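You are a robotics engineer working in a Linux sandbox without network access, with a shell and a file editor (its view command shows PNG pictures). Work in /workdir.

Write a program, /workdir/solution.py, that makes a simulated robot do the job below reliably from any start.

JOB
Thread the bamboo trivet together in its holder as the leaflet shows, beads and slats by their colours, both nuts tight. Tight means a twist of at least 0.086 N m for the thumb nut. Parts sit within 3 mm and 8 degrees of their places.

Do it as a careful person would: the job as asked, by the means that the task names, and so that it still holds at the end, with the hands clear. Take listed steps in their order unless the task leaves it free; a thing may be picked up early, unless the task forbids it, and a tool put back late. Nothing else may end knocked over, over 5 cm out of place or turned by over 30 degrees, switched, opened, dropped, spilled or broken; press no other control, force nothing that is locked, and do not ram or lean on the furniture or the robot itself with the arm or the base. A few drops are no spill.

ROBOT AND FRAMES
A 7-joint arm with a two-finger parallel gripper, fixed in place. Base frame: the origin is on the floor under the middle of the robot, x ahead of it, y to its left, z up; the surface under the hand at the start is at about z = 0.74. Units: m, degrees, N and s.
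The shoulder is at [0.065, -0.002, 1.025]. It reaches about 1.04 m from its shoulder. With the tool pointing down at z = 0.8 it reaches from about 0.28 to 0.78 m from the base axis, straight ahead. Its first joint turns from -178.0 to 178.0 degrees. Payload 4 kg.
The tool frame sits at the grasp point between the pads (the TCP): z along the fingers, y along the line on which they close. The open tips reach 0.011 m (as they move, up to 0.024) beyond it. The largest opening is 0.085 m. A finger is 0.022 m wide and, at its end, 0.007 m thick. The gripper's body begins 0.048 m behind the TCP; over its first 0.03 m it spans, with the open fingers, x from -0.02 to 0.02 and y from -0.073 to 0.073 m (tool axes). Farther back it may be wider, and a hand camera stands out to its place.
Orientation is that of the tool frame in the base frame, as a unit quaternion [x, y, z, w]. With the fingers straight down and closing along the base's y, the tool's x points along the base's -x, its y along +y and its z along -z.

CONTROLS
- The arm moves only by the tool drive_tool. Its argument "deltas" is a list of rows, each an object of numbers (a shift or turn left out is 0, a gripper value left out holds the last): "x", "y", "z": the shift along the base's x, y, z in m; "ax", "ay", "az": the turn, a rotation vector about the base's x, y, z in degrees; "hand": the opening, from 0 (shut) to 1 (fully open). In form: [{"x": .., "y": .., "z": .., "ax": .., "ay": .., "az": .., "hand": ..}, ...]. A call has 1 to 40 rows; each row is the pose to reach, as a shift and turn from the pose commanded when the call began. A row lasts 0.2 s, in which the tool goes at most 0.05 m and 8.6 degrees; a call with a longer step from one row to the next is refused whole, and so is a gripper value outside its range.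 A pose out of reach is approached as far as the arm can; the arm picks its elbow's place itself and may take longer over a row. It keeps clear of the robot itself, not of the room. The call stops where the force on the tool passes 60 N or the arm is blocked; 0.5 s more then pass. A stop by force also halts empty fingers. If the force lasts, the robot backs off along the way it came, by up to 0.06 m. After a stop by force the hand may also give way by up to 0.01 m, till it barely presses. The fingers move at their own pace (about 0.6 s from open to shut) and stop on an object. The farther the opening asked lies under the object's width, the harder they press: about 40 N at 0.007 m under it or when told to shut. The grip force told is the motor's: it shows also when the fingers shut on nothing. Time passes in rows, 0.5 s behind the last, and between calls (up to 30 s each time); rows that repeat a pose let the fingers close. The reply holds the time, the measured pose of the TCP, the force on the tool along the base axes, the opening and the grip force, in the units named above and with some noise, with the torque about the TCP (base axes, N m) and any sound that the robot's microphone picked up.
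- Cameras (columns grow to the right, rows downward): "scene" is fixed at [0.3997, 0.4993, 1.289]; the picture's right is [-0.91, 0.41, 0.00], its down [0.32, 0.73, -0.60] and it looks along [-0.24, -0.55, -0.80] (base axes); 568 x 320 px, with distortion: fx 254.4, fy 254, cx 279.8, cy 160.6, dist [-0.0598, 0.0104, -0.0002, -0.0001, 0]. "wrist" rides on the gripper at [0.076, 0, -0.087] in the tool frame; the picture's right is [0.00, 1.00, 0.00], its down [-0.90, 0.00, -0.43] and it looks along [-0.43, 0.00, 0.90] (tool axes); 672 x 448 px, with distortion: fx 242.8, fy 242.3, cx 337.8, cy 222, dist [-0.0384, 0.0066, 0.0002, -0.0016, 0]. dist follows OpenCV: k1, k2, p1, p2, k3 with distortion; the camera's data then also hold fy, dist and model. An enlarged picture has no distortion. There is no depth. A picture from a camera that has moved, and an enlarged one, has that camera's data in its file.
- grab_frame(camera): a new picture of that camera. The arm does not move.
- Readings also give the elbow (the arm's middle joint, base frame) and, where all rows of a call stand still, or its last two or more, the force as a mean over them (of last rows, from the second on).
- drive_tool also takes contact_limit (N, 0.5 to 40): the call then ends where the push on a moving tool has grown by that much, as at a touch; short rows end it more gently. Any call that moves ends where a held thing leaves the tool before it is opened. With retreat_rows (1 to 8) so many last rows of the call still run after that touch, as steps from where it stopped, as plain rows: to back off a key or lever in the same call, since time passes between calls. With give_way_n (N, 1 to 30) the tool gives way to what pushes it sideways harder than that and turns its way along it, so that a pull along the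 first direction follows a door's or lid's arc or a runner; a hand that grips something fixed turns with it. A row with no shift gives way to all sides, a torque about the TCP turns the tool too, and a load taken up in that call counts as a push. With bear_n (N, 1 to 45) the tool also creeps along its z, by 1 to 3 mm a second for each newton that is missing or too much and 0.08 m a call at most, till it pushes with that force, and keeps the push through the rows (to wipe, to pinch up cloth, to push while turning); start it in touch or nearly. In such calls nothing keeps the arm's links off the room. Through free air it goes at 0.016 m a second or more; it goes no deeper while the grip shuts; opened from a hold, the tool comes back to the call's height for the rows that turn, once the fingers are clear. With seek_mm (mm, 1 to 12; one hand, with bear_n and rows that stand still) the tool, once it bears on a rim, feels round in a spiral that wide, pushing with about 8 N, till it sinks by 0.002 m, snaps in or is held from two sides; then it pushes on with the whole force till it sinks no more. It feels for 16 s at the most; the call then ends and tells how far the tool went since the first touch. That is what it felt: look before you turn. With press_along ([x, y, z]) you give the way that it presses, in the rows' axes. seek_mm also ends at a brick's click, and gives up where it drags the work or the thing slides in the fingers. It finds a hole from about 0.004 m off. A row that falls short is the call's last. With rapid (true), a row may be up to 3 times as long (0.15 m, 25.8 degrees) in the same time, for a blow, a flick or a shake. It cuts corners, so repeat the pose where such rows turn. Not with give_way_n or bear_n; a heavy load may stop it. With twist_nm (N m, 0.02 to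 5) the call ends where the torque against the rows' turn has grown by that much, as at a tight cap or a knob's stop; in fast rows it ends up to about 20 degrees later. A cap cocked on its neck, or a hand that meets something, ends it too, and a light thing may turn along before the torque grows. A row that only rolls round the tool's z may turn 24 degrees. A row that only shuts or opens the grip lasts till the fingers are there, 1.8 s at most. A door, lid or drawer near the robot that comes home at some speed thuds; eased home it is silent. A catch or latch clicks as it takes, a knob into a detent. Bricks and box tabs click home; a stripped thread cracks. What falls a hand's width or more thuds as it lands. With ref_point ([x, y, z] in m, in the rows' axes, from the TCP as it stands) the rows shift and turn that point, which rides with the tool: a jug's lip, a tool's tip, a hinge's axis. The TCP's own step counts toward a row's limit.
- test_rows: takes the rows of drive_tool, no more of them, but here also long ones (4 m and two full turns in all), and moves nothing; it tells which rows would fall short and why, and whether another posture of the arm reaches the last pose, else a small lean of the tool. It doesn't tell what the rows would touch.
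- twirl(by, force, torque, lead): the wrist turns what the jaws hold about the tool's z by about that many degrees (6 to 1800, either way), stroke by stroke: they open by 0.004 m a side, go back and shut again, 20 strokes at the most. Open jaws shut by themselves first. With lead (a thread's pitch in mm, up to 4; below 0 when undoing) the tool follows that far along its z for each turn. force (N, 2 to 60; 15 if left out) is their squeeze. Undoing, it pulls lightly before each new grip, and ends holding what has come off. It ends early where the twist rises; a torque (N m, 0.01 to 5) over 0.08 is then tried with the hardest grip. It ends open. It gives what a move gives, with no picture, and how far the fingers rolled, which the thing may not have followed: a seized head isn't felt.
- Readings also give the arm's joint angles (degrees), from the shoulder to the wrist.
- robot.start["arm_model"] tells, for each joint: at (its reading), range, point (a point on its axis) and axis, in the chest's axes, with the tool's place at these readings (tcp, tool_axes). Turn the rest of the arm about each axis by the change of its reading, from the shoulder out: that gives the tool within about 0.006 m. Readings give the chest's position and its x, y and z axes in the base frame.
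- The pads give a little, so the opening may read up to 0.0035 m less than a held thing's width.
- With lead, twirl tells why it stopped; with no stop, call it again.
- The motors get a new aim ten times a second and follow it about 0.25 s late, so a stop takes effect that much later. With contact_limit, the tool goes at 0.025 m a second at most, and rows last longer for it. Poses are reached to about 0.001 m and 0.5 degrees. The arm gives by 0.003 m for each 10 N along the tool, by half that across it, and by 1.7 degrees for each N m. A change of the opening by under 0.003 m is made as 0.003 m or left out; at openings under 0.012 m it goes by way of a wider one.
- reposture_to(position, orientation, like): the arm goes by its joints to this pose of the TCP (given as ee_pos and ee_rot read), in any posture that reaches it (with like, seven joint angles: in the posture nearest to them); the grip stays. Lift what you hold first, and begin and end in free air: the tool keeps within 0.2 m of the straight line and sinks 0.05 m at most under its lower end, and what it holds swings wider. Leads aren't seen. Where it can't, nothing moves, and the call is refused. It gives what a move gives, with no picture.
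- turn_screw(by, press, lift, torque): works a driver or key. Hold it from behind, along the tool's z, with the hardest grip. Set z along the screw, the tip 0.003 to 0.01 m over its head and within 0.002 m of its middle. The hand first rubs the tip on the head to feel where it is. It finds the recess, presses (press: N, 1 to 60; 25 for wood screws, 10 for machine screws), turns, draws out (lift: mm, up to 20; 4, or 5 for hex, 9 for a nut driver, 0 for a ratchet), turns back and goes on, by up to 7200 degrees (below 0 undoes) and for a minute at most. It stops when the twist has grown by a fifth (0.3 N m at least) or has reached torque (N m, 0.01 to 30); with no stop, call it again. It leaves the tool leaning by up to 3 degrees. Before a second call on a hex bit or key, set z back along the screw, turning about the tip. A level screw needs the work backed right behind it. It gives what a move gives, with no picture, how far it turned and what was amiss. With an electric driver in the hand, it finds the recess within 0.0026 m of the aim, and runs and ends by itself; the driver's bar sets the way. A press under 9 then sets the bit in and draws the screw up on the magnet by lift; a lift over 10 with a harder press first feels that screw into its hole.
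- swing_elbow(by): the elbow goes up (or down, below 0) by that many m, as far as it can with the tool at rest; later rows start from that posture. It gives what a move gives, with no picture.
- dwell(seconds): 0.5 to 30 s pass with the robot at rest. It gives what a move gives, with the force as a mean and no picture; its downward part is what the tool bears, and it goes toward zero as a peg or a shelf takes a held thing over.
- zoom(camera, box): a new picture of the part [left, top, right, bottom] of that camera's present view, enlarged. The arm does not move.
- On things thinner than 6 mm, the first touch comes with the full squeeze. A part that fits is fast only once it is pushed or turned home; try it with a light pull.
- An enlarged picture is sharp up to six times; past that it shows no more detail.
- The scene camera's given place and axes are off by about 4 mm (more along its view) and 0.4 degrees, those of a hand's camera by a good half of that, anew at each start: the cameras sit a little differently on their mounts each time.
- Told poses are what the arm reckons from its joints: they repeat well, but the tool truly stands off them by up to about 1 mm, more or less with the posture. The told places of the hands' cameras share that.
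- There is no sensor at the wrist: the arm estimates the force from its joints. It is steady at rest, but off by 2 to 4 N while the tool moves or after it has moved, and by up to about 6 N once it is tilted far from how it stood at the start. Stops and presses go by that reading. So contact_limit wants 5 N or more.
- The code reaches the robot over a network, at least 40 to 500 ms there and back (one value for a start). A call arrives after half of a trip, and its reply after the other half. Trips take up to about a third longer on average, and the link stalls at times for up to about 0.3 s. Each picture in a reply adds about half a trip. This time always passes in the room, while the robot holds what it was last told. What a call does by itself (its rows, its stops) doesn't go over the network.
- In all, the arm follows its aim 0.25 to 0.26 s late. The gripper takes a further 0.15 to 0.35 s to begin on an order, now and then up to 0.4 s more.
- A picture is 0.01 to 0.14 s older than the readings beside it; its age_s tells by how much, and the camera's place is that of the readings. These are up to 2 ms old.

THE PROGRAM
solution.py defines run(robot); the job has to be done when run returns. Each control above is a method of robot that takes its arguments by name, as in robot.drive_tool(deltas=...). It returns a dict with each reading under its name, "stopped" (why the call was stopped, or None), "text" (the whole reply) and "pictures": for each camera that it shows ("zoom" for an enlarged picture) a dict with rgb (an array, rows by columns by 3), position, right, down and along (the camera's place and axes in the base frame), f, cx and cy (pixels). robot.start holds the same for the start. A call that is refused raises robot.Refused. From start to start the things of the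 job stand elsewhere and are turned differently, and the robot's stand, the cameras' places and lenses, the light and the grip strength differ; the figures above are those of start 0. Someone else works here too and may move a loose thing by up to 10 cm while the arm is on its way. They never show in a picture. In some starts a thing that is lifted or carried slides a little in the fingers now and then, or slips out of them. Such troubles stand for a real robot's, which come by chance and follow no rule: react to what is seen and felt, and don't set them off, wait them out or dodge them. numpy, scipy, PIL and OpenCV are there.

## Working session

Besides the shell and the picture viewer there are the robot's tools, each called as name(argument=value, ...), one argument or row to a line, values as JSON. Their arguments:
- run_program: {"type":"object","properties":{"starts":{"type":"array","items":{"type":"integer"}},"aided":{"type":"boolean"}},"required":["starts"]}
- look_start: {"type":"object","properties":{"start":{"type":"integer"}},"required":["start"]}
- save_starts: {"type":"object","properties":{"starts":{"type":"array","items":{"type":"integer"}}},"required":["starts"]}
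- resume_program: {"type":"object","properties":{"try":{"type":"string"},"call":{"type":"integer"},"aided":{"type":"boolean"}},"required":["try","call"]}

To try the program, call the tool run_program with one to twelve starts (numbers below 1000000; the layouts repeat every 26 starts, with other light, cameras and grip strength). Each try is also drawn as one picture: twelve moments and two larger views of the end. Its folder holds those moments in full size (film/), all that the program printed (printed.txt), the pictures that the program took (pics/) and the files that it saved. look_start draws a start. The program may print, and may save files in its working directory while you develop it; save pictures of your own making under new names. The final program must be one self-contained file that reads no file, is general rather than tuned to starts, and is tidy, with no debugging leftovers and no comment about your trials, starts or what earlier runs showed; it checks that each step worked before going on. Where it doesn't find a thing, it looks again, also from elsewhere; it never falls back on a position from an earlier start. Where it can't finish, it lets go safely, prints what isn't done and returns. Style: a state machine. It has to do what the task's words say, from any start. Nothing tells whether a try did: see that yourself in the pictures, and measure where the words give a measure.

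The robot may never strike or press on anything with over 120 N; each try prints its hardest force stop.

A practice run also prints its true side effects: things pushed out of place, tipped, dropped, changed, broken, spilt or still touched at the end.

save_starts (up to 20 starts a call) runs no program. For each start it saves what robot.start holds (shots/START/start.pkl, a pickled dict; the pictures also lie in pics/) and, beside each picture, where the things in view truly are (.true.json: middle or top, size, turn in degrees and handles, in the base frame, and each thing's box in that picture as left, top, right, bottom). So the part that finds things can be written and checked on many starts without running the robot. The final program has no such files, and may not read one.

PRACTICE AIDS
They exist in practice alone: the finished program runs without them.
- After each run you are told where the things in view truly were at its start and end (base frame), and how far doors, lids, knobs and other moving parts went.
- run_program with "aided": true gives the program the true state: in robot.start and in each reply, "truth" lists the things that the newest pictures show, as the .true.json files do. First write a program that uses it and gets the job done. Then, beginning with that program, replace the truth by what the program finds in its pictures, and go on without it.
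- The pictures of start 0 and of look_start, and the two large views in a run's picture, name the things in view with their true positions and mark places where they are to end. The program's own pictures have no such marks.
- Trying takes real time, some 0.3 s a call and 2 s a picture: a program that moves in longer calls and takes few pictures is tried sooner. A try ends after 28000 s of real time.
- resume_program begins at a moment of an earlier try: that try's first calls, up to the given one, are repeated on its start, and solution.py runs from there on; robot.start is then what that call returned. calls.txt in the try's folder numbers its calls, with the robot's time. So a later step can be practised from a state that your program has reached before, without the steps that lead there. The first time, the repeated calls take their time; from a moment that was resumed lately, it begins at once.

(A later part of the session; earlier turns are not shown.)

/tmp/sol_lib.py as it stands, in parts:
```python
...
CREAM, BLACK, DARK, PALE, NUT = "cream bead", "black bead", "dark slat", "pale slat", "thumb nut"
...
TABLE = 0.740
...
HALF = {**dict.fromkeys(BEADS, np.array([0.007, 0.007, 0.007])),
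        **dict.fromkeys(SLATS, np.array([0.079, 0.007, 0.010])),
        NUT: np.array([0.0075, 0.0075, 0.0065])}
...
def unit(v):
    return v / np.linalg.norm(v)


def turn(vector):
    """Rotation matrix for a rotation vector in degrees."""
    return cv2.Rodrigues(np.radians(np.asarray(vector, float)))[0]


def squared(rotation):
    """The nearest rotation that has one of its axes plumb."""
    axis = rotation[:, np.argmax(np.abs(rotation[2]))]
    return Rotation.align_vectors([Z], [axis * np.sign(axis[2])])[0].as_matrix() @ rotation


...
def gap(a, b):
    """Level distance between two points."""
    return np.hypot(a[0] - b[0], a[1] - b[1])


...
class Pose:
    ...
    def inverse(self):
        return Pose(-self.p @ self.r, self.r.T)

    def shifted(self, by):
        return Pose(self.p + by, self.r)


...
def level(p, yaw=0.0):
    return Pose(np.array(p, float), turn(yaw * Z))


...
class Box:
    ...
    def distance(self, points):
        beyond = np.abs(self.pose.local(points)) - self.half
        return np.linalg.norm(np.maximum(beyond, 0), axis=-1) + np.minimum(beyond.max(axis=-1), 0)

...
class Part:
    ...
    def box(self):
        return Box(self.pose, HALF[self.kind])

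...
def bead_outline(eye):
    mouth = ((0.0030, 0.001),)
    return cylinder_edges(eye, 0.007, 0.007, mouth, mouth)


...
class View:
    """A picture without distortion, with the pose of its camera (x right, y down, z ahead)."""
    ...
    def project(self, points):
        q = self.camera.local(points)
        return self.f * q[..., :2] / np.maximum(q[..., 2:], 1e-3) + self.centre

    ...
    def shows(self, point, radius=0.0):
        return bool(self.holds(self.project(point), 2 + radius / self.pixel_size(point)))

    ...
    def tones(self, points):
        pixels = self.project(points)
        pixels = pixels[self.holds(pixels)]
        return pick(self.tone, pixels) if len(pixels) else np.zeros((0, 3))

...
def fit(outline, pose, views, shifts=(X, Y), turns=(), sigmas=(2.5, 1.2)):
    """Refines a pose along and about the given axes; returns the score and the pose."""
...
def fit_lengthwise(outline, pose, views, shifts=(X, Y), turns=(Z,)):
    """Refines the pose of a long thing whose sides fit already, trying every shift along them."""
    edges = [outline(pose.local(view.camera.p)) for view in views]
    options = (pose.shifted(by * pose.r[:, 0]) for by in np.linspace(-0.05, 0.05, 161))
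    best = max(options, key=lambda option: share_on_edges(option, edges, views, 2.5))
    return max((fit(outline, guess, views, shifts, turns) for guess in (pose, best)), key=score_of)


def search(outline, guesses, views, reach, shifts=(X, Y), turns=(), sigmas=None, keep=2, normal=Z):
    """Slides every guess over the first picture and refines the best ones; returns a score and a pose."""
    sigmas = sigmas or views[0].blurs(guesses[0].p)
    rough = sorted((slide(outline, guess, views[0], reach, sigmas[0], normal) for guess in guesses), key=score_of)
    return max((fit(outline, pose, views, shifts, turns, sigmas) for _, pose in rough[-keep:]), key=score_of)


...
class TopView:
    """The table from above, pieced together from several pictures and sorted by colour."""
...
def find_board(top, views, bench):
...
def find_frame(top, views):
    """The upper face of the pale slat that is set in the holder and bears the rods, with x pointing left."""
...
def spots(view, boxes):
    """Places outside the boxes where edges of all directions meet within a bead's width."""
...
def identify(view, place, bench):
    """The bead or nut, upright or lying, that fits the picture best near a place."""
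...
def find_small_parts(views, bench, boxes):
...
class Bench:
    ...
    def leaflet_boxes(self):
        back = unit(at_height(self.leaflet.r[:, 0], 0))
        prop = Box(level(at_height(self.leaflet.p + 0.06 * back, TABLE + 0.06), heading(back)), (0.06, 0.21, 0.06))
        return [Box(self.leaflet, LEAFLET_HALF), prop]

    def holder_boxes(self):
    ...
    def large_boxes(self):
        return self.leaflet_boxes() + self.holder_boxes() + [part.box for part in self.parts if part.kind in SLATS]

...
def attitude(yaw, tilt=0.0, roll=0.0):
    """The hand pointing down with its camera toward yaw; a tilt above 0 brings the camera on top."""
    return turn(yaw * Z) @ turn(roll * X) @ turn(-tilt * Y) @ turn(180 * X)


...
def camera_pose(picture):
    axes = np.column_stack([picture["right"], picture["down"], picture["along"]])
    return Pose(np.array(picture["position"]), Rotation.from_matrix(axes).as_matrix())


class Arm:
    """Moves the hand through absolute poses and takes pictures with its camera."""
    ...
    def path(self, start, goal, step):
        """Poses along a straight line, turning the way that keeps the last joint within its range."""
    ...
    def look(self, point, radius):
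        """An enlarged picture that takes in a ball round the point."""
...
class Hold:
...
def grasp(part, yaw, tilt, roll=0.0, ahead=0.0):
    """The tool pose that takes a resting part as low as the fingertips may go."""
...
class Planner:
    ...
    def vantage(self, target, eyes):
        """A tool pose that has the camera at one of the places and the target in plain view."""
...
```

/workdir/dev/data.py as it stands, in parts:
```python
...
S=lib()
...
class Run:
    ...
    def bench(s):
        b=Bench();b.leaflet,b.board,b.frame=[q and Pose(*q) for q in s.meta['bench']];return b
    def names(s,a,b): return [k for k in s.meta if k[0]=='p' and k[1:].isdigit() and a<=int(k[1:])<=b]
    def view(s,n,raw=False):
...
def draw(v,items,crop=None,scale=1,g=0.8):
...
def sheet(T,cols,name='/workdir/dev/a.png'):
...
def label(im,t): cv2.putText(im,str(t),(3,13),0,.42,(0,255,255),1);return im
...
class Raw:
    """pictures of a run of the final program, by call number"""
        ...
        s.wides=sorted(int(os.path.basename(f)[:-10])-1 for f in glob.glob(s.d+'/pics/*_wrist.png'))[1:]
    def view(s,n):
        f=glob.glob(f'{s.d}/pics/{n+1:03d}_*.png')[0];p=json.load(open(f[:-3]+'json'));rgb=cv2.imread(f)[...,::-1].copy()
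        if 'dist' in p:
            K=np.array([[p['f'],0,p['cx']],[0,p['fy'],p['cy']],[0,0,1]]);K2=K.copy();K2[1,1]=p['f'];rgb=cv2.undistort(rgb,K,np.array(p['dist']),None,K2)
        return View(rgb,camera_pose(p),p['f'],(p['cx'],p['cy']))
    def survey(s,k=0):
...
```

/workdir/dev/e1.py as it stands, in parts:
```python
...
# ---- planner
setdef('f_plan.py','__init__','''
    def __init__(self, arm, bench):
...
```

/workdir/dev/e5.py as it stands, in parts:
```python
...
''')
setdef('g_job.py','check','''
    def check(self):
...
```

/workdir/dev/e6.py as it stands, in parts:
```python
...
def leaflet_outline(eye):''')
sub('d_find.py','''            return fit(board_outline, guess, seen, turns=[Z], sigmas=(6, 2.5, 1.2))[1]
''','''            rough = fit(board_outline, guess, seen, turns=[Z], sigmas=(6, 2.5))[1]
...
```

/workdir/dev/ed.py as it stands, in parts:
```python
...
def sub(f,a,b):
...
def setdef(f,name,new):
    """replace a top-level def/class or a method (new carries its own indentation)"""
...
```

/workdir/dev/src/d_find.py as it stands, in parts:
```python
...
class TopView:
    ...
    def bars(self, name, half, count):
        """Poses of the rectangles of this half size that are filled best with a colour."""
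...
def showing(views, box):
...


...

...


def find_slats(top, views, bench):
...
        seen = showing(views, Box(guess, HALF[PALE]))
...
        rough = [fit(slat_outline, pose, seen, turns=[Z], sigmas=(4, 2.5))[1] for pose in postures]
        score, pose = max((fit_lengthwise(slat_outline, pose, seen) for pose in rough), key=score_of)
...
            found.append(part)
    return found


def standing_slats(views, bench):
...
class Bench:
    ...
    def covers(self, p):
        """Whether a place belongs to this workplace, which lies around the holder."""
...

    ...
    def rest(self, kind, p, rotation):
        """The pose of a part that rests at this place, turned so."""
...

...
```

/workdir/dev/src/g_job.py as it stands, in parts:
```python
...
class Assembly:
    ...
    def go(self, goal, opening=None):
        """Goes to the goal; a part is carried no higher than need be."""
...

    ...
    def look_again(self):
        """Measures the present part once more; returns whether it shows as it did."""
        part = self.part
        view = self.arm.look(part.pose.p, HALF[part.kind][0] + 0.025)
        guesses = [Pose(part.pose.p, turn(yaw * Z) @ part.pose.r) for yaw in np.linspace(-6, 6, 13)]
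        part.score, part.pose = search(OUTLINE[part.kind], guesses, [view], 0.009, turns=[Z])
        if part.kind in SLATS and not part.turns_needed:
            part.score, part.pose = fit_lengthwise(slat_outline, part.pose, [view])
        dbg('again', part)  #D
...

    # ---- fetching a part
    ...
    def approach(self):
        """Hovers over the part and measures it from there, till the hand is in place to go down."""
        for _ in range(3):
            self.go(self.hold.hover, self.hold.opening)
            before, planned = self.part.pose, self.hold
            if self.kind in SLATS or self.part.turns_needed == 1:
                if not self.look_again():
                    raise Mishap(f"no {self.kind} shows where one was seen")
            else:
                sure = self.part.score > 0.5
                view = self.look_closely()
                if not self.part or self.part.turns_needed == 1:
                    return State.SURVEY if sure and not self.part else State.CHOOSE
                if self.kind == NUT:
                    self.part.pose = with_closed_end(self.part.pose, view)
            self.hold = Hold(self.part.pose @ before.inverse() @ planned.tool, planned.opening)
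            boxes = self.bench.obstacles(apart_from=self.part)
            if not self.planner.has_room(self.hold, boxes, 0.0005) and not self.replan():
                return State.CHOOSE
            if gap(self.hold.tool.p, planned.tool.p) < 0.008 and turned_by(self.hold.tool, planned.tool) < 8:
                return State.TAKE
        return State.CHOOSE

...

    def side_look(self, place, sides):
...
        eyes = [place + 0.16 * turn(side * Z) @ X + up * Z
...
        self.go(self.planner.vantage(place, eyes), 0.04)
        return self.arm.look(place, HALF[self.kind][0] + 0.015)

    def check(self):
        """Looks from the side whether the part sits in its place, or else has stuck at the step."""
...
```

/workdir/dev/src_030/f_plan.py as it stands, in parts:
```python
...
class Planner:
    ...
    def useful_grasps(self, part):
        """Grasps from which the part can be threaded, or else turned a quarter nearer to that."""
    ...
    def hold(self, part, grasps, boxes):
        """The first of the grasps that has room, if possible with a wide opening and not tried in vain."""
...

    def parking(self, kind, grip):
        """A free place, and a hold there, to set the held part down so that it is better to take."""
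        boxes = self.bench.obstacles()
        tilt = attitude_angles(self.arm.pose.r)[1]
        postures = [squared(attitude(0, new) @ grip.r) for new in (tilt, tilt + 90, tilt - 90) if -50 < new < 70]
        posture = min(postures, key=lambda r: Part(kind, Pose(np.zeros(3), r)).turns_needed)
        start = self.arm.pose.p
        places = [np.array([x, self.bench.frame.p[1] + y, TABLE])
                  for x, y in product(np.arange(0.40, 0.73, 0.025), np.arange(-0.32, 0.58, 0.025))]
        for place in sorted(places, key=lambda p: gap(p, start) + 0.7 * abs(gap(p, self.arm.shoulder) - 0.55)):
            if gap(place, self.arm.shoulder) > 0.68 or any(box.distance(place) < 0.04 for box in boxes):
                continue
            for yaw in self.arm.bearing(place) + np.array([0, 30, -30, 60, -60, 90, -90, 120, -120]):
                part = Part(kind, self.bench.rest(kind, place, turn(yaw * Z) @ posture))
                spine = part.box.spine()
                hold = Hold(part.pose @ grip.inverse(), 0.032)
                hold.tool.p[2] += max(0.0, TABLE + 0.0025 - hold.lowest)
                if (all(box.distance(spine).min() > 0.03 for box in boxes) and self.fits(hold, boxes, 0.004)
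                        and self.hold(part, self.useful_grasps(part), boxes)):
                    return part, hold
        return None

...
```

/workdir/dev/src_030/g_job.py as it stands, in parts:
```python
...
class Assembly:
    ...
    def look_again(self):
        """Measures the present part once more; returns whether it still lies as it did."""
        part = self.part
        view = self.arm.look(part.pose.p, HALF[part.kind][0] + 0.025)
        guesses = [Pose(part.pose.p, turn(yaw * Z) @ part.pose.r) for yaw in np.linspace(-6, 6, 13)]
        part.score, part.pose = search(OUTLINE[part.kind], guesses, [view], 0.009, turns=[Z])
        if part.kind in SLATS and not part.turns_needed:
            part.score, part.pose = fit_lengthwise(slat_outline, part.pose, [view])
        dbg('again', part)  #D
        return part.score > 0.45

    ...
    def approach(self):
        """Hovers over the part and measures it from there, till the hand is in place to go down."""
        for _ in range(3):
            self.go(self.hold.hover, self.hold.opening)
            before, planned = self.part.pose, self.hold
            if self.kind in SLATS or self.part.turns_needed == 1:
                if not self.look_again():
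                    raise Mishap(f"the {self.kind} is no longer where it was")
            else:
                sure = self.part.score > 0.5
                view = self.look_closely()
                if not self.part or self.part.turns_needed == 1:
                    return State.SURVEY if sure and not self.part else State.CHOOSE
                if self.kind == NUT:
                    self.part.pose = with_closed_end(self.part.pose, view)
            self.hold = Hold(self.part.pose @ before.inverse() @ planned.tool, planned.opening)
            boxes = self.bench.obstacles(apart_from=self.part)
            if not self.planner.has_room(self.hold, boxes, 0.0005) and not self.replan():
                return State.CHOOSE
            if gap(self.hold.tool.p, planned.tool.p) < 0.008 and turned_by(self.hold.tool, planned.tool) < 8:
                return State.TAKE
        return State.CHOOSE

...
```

```bash
cd /workdir/dev; python3 - <<'E'
from ed import *
setdef('d_find.py','find_slats','''
def slat_kind(views, pose):
    """Tells the woods apart by how much yellower than the table a lying slat is, which holds in shade too."""
    spine = Box(pose, HALF[PALE] * 0.9).spine()
    up, aside = np.abs(pose.r[2]) @ HALF[PALE] * Z, 0.028 * np.cross(Z, pose.r[:, 0])
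    own, around = (np.concatenate([view.tones(points)[:, 2] for view in views])
                   for points in (spine + up, np.vstack([spine - up + aside, spine - up - aside])))
    return PALE if np.median(own) - max(np.percentile(np.append(around, 0), 70), 0) > 0.16 else DARK


def find_slats(top, views, bench):
    sightings, found = [], []
    for guess in (guess for kind in SLATS for guess in top.bars(kind, HALF[kind], 4) if bench.covers(guess.p)):
        seen = showing(views, Box(guess, HALF[PALE]))
        postures = [bench.rest(PALE, guess.p, guess.r @ turn(roll * X)) for roll in (0, 90)]
        rough = [fit(slat_outline, pose, seen, turns=[Z], sigmas=(4, 2.5))[1] for pose in postures]
        score, pose = max((fit_lengthwise(slat_outline, pose, seen) for pose in rough), key=score_of)
        sightings.append(Part(slat_kind(seen, pose), pose, score))
    for part in sorted(sightings, key=lambda part: -part.score):
        if part.score > 0.3 and all(other.box.distance(part.pose.p) > 0.004 for other in found):
            found.append(part)
    return found
''')
f='g_job.py'
sub(f,"""        dbg('again', part)  #D
        return part.score > 0.45
""","""        dbg('again', part)  #D
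        lying_slat = part.kind in SLATS and part.turns_needed != 1
        return part.score > 0.45 and (not lying_slat or slat_kind([view], part.pose) == part.kind)
""")
sub(f,"returns whether it still lies as it did","returns whether it shows as it did")
sub(f,'f"the {self.kind} is no longer where it was"','f"no {self.kind} shows where one was seen"')
setdef(f,'side_look','''
    def side_look(self, place, sides):
        """A slanting picture of a place, from one of these sides if possible and else from the robot's."""
        eyes = [place + 0.16 * turn(side * Z) @ X + up * Z
                for group in (sides, (180, 135, -135, 100, -100)) for up in (0.2, 0.26, 0.32) for side in group]
        self.go(self.planner.vantage(place, eyes), 0.04)
        return self.arm.look(place, HALF[self.kind][0] + 0.015)
''')
E
python3 - <<'E'
from data import *
for n in (1052,1058):
    r=Raw(f'030_start{n}');print(n,r.wides)
    o=''
    for k in r.zooms[17:]:
        p=json.load(open(glob.glob(f'{r.d}/pics/{k+1:03d}_*.json')[0]))['position']
        if p[2]<1.0 and gap(p,(.54,-.225))>.23 : o+=f' {k}:{p[0]*1000:.0f},{p[1]*1000:.0f},{p[2]*1000:.0f}'
    print(o)
E
```

```text
1052 [5, 355, 579]
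 33:602,148,932 68:560,190,932 101:501,-522,895 152:518,96,924 186:494,184,933 247:700,158,924 273:680,77,924 300:551,-536,895 325:482,274,933 381:453,180,932 411:627,-473,896 438:455,293,948 445:420,246,895 460:427,207,948 464:460,298,920 479:534,376,894 486:436,264,895 523:365,434,948 527:384,382,895 541:603,347,948 545:547,340,894 558:602,346,947 562:593,344,830 576:560,373,895 603:584,399,948 607:542,361,895 624:395,250,947 632:470,307,920 648:560,374,895 654:461,260,894
1058 [5, 133, 366, 418]
 33:575,108,932 69:721,207,924 100:509,-496,895 129:537,124,932 158:552,193,933 188:524,184,932 215:429,-490,895 245:596,150,932 273:816,-21,924 326:478,44,925 390:500,209,933 446:238,51,924 471:784,-455,925 510:521,266,902
```

```bash
cd /workdir/dev; grep -c slat_kind src/d_find.py src/g_job.py; python3 - <<'E'
from data import *
r=Raw('030_start1052')
N=[438,445,460,464,479,486,523,527,541,545,558,562,576,603,607,624,632,648,654]
sheet([label(cv2.resize(draw(r.view(n),[])[:,112:560],(240,240),interpolation=cv2.INTER_AREA),n) for n in N],5)
print([z for z in r.zooms if z>430])
E
sed -n '420,628p' ../runs/030_start1052/calls.txt | grep -n "twirl\|dwell\|grab" | tr '\n' ';'
```

```text
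src/d_find.py:2
src/g_job.py:1
[434, 438, 445, 460, 464, 479, 486, 493, 495, 498, 519, 523, 527, 541, 545, 558, 562, 576, 581, 582, 583, 584, 586, 587, 588, 589, 591, 592, 593, 594, 597, 598, 599, 600, 603, 607, 624, 632, 648, 654, 661, 663, 665, 686]
37:456 991.3 s twirl;39:458 1063.3 s twirl;41:460 1090.9 s twirl;43:462 1103.8 s twirl;105:524 1226.7 s grab_frame;197:616 1490.3 s twirl;199:618 1562.4 s twirl;201:620 1590.0 s twirl;203:622 1602.8 s twirl;
```

View /workdir/dev/a.png

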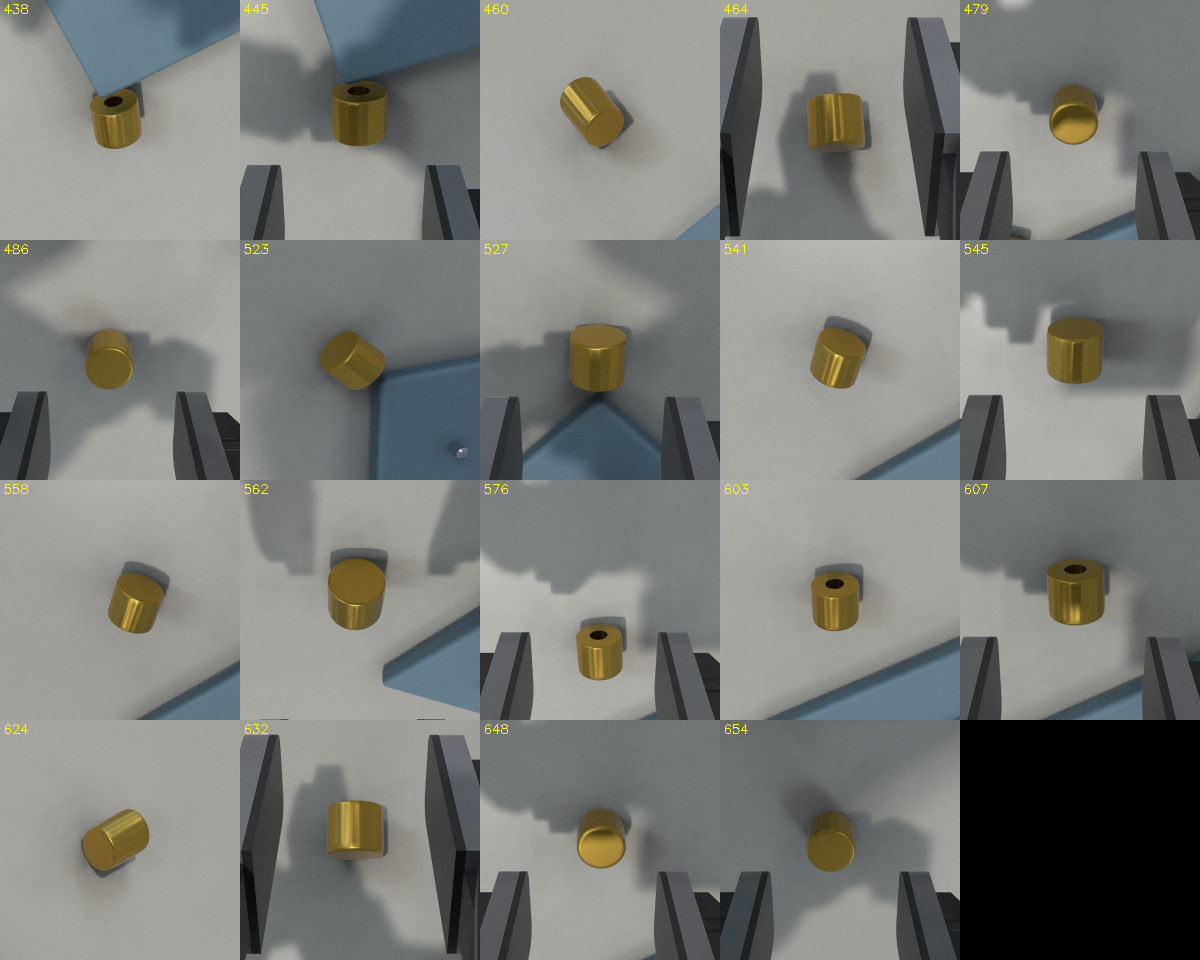

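```bash
cd /workdir/dev; python3 - <<'E'
import glob,re
for d in sorted(glob.glob('/workdir/runs/0[12]*_*')):
    try: L=open(d+'/log.txt').read().split('\n')
    except: continue
    if int(d.split('/')[-1][:3])<18: continue
    for i,l in enumerate(L):
        if l.startswith('chosen'): c=l
        if l.startswith('parking') and 'slat' not in l and ' t0 ' not in c:
            nxt=next((x for x in L[i:] if x.startswith('close')),'')
            t=lambda s:re.search(r' t(\d) ',s)[1] if ' t' in s and re.search(r' t(\d) ',s) else '-'
            tilt=lambda s:re.findall(r'\[([^\]]*)\]',s)[1].split()[1]
            print(d[14:],l[9:14],t(c),tilt(c),'->',t(l),tilt(l),'seen',t(nxt))
E
python3 - <<'E'
import sys;sys.path.insert(0,'/workdir/dev')
from data import *
for kind in (NUT,CREAM):
  for a,b in ((52,-38),(-38,52)):
    lying=Part(kind,Pose(np.array([0,0,TABLE+HALF[kind][0]]),turn(90*Y)))
    tool=grasp(lying,0,a);grip=tool.inverse()@lying.pose
    r=squared(attitude(0,b)@grip.r);st=Pose(np.array([0,0,TABLE+HALF[kind][2]]),r);h=Hold(st@grip.inverse(),.032)
    print(kind,a,b,'grip',grip.p*1000,'lowest at take',(Hold(tool,.031).lowest-TABLE)*1000,'at park',(h.lowest-TABLE)*1000)
E
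```

```text
018_start0 cream 1 52. -> 0 -47.16 seen -
018_start0 cream 1 52. -> 0 -47.48 seen 1
018_start0 cream 1 52. -> 0 -47.64 seen 1
018_start0 cream 1 52. -> 0 -44.17 seen -
018_start0 cream 1 52. -> 0 -41.5 seen 0
018_start0 cream 1 52. -> 0 -38.03 seen 0
018_start0 black 1 52. -> 0 -38.43 seen 0
018_start0 thumb 1 -38. -> 0 -38.28 seen 0
018_start17 cream 1 52. -> 0 -53.4 seen 0
018_start17 cream 1 0. -> 1 -10.41 seen 1
018_start17 cream 1 52. -> 0 -42.88 seen -
018_start17 cream 1 52. -> 0 -35.99 seen -
018_start17 cream 1 52. -> 0 -44.84 seen -
018_start17 cream 1 -0. -> 1 -1.6 seen 1
018_start17 cream 1 52. -> 0 -42.44 seen 0
018_start17 cream 1 52. -> 0 -42.2 seen 0
018_start17 thumb 1 -38. -> 0 -39.09 seen 1
018_start17 thumb 1 -38. -> 0 -50.31 seen 1
018_start17 thumb 1 -38. -> 0 -50.31 seen 1
018_start17 thumb 1 -38. -> 0 -48.87 seen 1
018_start17 thumb 1 -0. -> 1 -1.33 seen 1
018_start17 thumb 1 52. -> 0 -48.98 seen 1
018_start17 thumb 1 -0. -> 1 -1.15 seen 1
018_start17 thumb 1 52. -> 0 -49.42 seen 1
018_start17 thumb 1 52. -> 0 -48.36 seen 1
018_start17 thumb 1 52. -> 0 -48.4 seen 1
018_start17 thumb 1 52. -> 1 6.06 seen 0
018_start17 thumb 1 37. -> 1 34.18 seen 1
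018_start17 thumb 1 -38. -> 0 -38.88 seen 0
018_start17 thumb 1 52. -> 0 -49.2 seen 1
018_start17 thumb 1 -38. -> 0 72.01 seen -
021_start11 black 1 -0. -> 0 52. seen 0
021_start12 thumb 1 -38. -> 1 -0. seen 1
021_start12 thumb 1 52. -> 0 -38. seen 0
021_start12 thumb 1 -0. -> 1 -0. seen 1
021_start12 thumb 1 -38. -> 0 52. seen 0
021_start14 cream 1 52. -> 0 -38. seen 0
021_start17 cream 1 52. -> 0 -38. seen 0
021_start3 cream 1 52. -> 0 -38. seen 0
021_start3 thumb 1 -38. -> 1 -38. seen 1
021_start3 thumb 1 -38. -> 1 0. seen 1
021_start3 thumb 1 52. -> 0 -38. seen 0
021_start5 black 1 52. -> 0 -38. seen 1
021_start5 black 1 -38. -> 0 52. seen 0
021_start8 thumb 1 -38. -> 0 52. seen 0
026_start16 black 1 -38. -> 0 52. seen 0
026_start20 thumb 1 -38. -> 0 -38. seen 0
026_start22 black 1 -38. -> 0 52. seen 0
028_start26 cream 1 52. -> 0 -38. seen 0
028_start26 black 1 -38. -> 0 52. seen 0
028_start26 thumb 1 -38. -> 0 -38. seen 0
028_start29 cream 1 52. -> 0 -38. seen 0
thumb nut 52 -38 grip [-5.72  0.   22.31] lowest at take 3.0688474244598973 at park -4.269085264819172
thumb nut -38 52 grip [ 4.18  0.   22.73] lowest at take 3.15502206360041 at park -5.475370185927919
cream bead 52 -38 grip [-5.72  0.   23.12] lowest at take 3.0688474244598973 at park -3.1291144487225475
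cream bead -38 52 grip [ 4.18  0.   23.36] lowest at take 3.155022063600521 at park -4.5847273726745685
```

```bash
cd /workdir/dev; python3 - <<'E'
from ed import *
sub('f_plan.py',"""                        and self.hold(part, self.useful_grasps(part), boxes)):
""","""                        and self.is_handy(part, boxes)):
""")
sub('f_plan.py',"""    def parking(self, kind, grip):
""",'''    def is_handy(self, part, boxes):
        """Whether the part has a useful grasp, even if it comes to lie a little askew."""
        askew = [Part(part.kind, Pose(part.pose.p, turn(by * Z) @ part.pose.r)) for by in (-8, 8)]
        return all(self.hold(other, self.useful_grasps(other), boxes) for other in askew)

    def parking(self, kind, grip):
''')
E
cat t11.py | head -30; cat > t27.py <<'E'
"""all first surveys against the layout's truth"""
from data import *
import re,time
from multiprocessing import Pool
cv2.setNumThreads(1)
K=pickle.load(open('known.pkl','rb'));SMALL='-s' in sys.argv
def one(d):
    t0=time.time()
    if os.path.exists(d+'/log.txt'):
        r=Run(d);b=r.bench();N=[k for k in r.names(0,40)];w=[i for i,k in enumerate(N) if 'dist' in r.meta[k]][0];views=[r.view(k) for k in N[w+1:w+17]]
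        b.frame=find_frame(TopView(views,b.leaflet_boxes()),views)
    else: r=Raw(d);b,views=r.survey()
    T=K[r.n%26];top=TopView(views,b.leaflet_boxes()+b.holder_boxes())
    b.board=find_board(top,views,b);b.parts=find_slats(top,views,b)
    P=b.parts+(find_small_parts(views,b,b.large_boxes()) if SMALL else [])
    o=d[14:]
    o+=''.join(f" MISS {t['name']} {t['centre']}" for t in T if t['name'] in (HALF if SMALL else SLATS) and not any(p.kind==t['name'] and gap(p.pose.p,t['centre'])<.011 for p in P))
    o+=''.join(f" FALSE {p.kind} {p.pose.p*1000} {p.score:.2f}" for p in P if not any(p.kind==t['name'] and gap(p.pose.p,t['centre'])<.011 for t in T))
    return o+f' {time.time()-t0:.0f}s'
with Pool(2) as p:
    for R in p.imap(one,sorted(sum((glob.glob(f'/workdir/runs/{a}*') for a in sys.argv[1:]),[]))): print(R,end='\n' if 'MISS' in R or 'FALSE' in R else '; ')
E
python3 t27.py -s 030
```

```text
from data import *
import json,time
class Rb: pass
for n in range(26):
    T={}
    for f in glob.glob(f'/workdir/shots/{n}/pics/*.true.json'):
        j=json.load(open(f));j=j if isinstance(j,list) else j['things']
        for t in j: T[(t['name'],tuple(t['centre']))]=t
    for d in RUNS:
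        if d.endswith(f'start{n}'):
            for t in Run(d).known:
                if all(gap(t['centre'],k[1])>.004 for k in T):T[(t['name'],tuple(t['centre']))]=t
    rb=Rb();rb.start=pickle.load(open(f'/workdir/shots/{n}/start.pkl','rb'));arm=Arm(rb);b=Bench();pl=Planner(arm,b)
    lean=Pose(turn(LEAFLET_LEAN*Y)@Z*LEAFLET_HALF[2]-.095*X,turn(LEAFLET_LEAN*Y));b.leaflet=level((.9,.41,TABLE))@lean;b.board=level((.6,2,.744))
    for t in T.values():
        c=np.array(t['centre'])
        if t['name']=='leaflet': b.leaflet=level(at_height(c,TABLE),t['yaw']+90)@lean
        elif t['name']=='bead board': b.board=level(at_height(c,.744),t['yaw']+90)
        elif t['name']=='trivet frame': b.frame=level(at_height(c,FRAME_TOP),90)
        elif t['name'] in HALF:
            p=Part(t['name'],level(c,t['yaw']));b.parts.append(p)
            if t['tilt']>45:
                r=[Run(d) for d in RUNS if d.endswith(f'start{n}')][0];vs=[v for v in(r.view(k) for k in r.meta if k[0]=='s' and 't' in k) if v.shows(c,.01)]
                p.pose=Pose(c,search(OUTLINE[p.kind],[Pose(c,turn(a*Z)@turn(90*Y)) for a in range(0,180,10)],vs[:1],.006,turns=[Z])[1].r)
    if b.frame is None: print(n,'no frame');continue
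    o=[];t0=time.time()
    for p in b.parts:
      for flip in range(1+(p.kind==NUT and p.turns_needed)):
        if flip: p.pose=Pose(p.pose.p,p.pose.r@turn(180*X))
        h=pl.hold(p,pl.useful_grasps(p),b.obstacles(p));tag='U'
030_start1047 14s; 030_start1048 15s; 030_start1050 12s; multiprocessing.pool.RemoteTraceback: 
"""
Traceback (most recent call last):
  File "/workdir/dev/t27.py", line 13, in one
    T=K[r.n%26];top=TopView(views,b.leaflet_boxes()+b.holder_boxes())
                                                    ~~~~~~~~~~~~~~^^
  File "/tmp/sol_lib.py", line 668, in holder_boxes
    rods = [standing(self.frame.place(side * ROD_OFFSET * X), (0.003, 0.003), ROD_TIP) for side in (1, -1)]
                     ^^^^^^^^^^^^^^^^
AttributeError: 'NoneType' object has no attribute 'place'
"""

The above exception was the direct cause of the following exception:

Traceback (most recent call last):
  File "/workdir/dev/t27.py", line 21, in <module>
    for R in p.imap(one,sorted(sum((glob.glob(f'/workdir/runs/{a}*') for a in sys.argv[1:]),[]))): print(R,end='\n' if 'MISS' in R or 'FALSE' in R else '; ')
             ~~~~~~^^^^^^^^^^^^^^^^^^^^^^^^^^^^^^^^^^^^^^^^^^^^^^^^^^^^^^^^^^^^^^^^^^^^^^^^^^^^^^
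AttributeError: 'NoneType' object has no attribute 'place'
```

save_starts(
  starts=[1047,1048,1050,1051,1052,1053,1054,1056,1057,1058,1059,1060],
)

```text
shots/1047: start.pkl, pics/000_scene.true.json, pics/000_wrist.true.json
shots/1048: start.pkl, pics/000_scene.true.json, pics/000_wrist.true.json
shots/1050: start.pkl, pics/000_scene.true.json, pics/000_wrist.true.json
shots/1051: start.pkl, pics/000_scene.true.json, pics/000_wrist.true.json
shots/1052: start.pkl, pics/000_scene.true.json, pics/000_wrist.true.json
shots/1053: start.pkl, pics/000_scene.true.json, pics/000_wrist.true.json
shots/1054: start.pkl, pics/000_scene.true.json, pics/000_wrist.true.json
shots/1056: start.pkl, pics/000_scene.true.json, pics/000_wrist.true.json
shots/1057: start.pkl, pics/000_scene.true.json, pics/000_wrist.true.json
shots/1058: start.pkl, pics/000_scene.true.json, pics/000_wrist.true.json
shots/1059: start.pkl, pics/000_scene.true.json, pics/000_wrist.true.json
shots/1060: start.pkl, pics/000_scene.true.json, pics/000_wrist.true.json
```

```bash
cd /workdir/dev; python3 - <<'E'
s=open('data.py').read()
s=s.replace("""    def view(s,n):
        f=glob""","""        s.err=level((0,0,0));f=f'/workdir/shots/{s.n}/start.pkl'
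        if os.path.exists(f):
            s.arm=Arm(types.SimpleNamespace(start=pickle.load(open(f,'rb'))));view=s.view(s.zooms[0]);tool=view.camera@s.arm.mount.inverse()
            sight=unit(tool.p-view.camera.p)
            s.pads,seen=search(pads_outline,[tool.shifted(d*sight) for d in np.linspace(-.012,.012,25)],[view],.009,(X,Y,Z),[sight],(2.,1.2),3,view.camera.r[:,2])
            s.err=view.camera.inverse()@tool@seen.inverse()@view.camera
    def view(s,n):
        f=glob""").replace("View(rgb,camera_pose(p),","View(rgb,camera_pose(p)@s.err,")
open('data.py','w').write(s)
E
python3 t27.py -s 030; python3 t27.py 028 026
```

```text
030_start1047 14s; 030_start1048 14s; 030_start1050 13s; 030_start1051 FALSE cream bead [369.63 208.99 747.  ] 0.35 12s
030_start1052 MISS black bead [0.453, 0.178, 0.755] FALSE cream bead [ 389.67 -255.11  747.  ] 0.33 13s
030_start1053 13s; 030_start1054 12s; 030_start1056 13s; 030_start1057 13s; 030_start1058 FALSE cream bead [ 391.01 -253.58  747.  ] 0.46 FALSE cream bead [ 417.67 -245.4   747.  ] 0.34 13s
030_start1059 15s; 030_start1060 13s; 026_start13 8s; 026_start15 7s; 026_start16 7s; 026_start18 7s; 026_start19 7s; 026_start20 7s; 026_start21 8s; 026_start22 7s; 026_start23 8s; 026_start24 7s; 026_start25 7s; 026_start5 7s; 028_start15 7s; 028_start25 7s; 028_start26 8s; 028_start27 7s; 028_start28 9s; 028_start29 8s; 028_start30 7s; 028_start31 7s; 028_start32 8s; 028_start35 8s; 028_start41 7s; 028_start51 7s; 
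```

```bash
cd /workdir/dev; cat > t28.py <<'E'
from data import *
for d in sorted(glob.glob('/workdir/runs/030_*')):
    r=Raw(d);F=[];S.dbg=lambda *a:F.append(a[2]);b,views=r.survey();print(r.n,'pads %.2f'%r.pads,r.err.p*1000,'frame',np.sort(F)[::-1][:2])
r=Raw('030_start1052');b,views=r.survey();top=TopView(views,b.leaflet_boxes()+b.holder_boxes());b.board=find_board(top,views,b)
c=np.array([.453,.178,.755]);T=[]
for v in views:
    if v.shows(c,.002):
        sp=[p for p in spots(v,b.large_boxes()) if gap(p,c)<.02]
        ids=[identify(v,p,b) for p in sp];print(v.project(c),[(p-c)*1000 for p in sp],[(i.kind,(i.pose.p-c)*1000,i.score) for i in ids if i])
        T.append(draw(v,[(lambda e:bead_outline(e)[:1],level(c))],crop=(330,330),scale=3))
sheet(T,len(T))
E
python3 t28.py
```

```text
1047 pads 0.80 [-0.32  0.55 -0.04] frame [1.21 0.15]
1048 pads 0.96 [0.15 0.04 5.1 ] frame [1.32 0.12]
1050 pads 0.95 [-0.14 -2.85  1.08] frame [1.28 0.3 ]
1051 pads 0.98 [-0.31 -0.64  7.6 ] frame [1.38 0.27]
1052 pads 0.97 [1.36 0.22 1.3 ] frame [1.34 0.1 ]
1053 pads 0.90 [ 0.44 -0.22 -2.55] frame [1.33 0.25]
1054 pads 0.96 [ 0.85 -1.81  0.35] frame [1.42 0.26]
1056 pads 0.92 [ 1.05 -2.1  -4.61] frame [1.36 0.29]
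1057 pads 0.89 [-0.59 -1.17  0.83] frame [1.32 0.18]
1058 pads 0.98 [-2.63 -2.39 -1.41] frame [1.3  0.06]
1059 pads 0.91 [ 1.99 -2.29 -3.3 ] frame [1.27 0.23]
1060 pads 0.95 [ 2.02 -0.89 -2.42] frame [1.29 0.11]
[560.7   94.48] [array([-2.07,  0.29, -4.  ])] [('black bead', array([ 2.9 , -2.07,  0.  ]), np.float64(0.28569888134574656))]
```

View /workdir/dev/a.png

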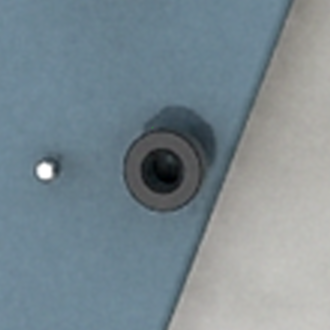

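```bash
cd /workdir/dev; ls; cat build.sh; wc -l src/*
```

```text
a.png
b.png
build.sh
data.py
e1.py
e2.py
e3.py
e4.py
e5.py
e6.py
ed.py
ev.py
held.py
known.pkl
layouts.png
lg.py
m.py
mk.py
mkknown.py
mounts.pkl
parks.py
r.py
r1.py
s1.py
s2.py
s3.py
s4.py
scenes0.png
scenes1.png
scenes2.png
slatcol.pkl
slips.py
src
src_021
src_026
src_027pre
src_028
src_030
stats.py
survey.py
survey2.py
t1.py
t10.py
t11.py
t12.py
t13.py
t14.py
t15.py
t16.py
t17.py
t18.py
t19.py
t2.py
t20.py
t21.py
t22.py
t23.py
t24.py
t25.py
t26.py
t27.py
t28.py
t3.py
t4.py
t5.py
t6.py
t7.py
t8.py
t9.py
wrists0.png
wrists1.png
wrists2.png
xlib.py
#!/bin/bash
# build.sh dev [extra.py] | final
cd /workdir/dev
if [ "$1" = final ]; then cat src/[a-h]_*.py | grep -v '#D$' > ../solution.py; else cat src/[a-h]_*.py src/z_dev.py $2 > ../solution.py; fi
python3 -m py_compile ../solution.py && rm -rf ../__pycache__; wc -l ../solution.py
  155 src/a_head.py
  115 src/b_outline.py
  168 src/c_view.py
  252 src/d_find.py
  192 src/e_arm.py
  203 src/f_plan.py
  516 src/g_job.py
   42 src/z_dev.py
 1643 total
```

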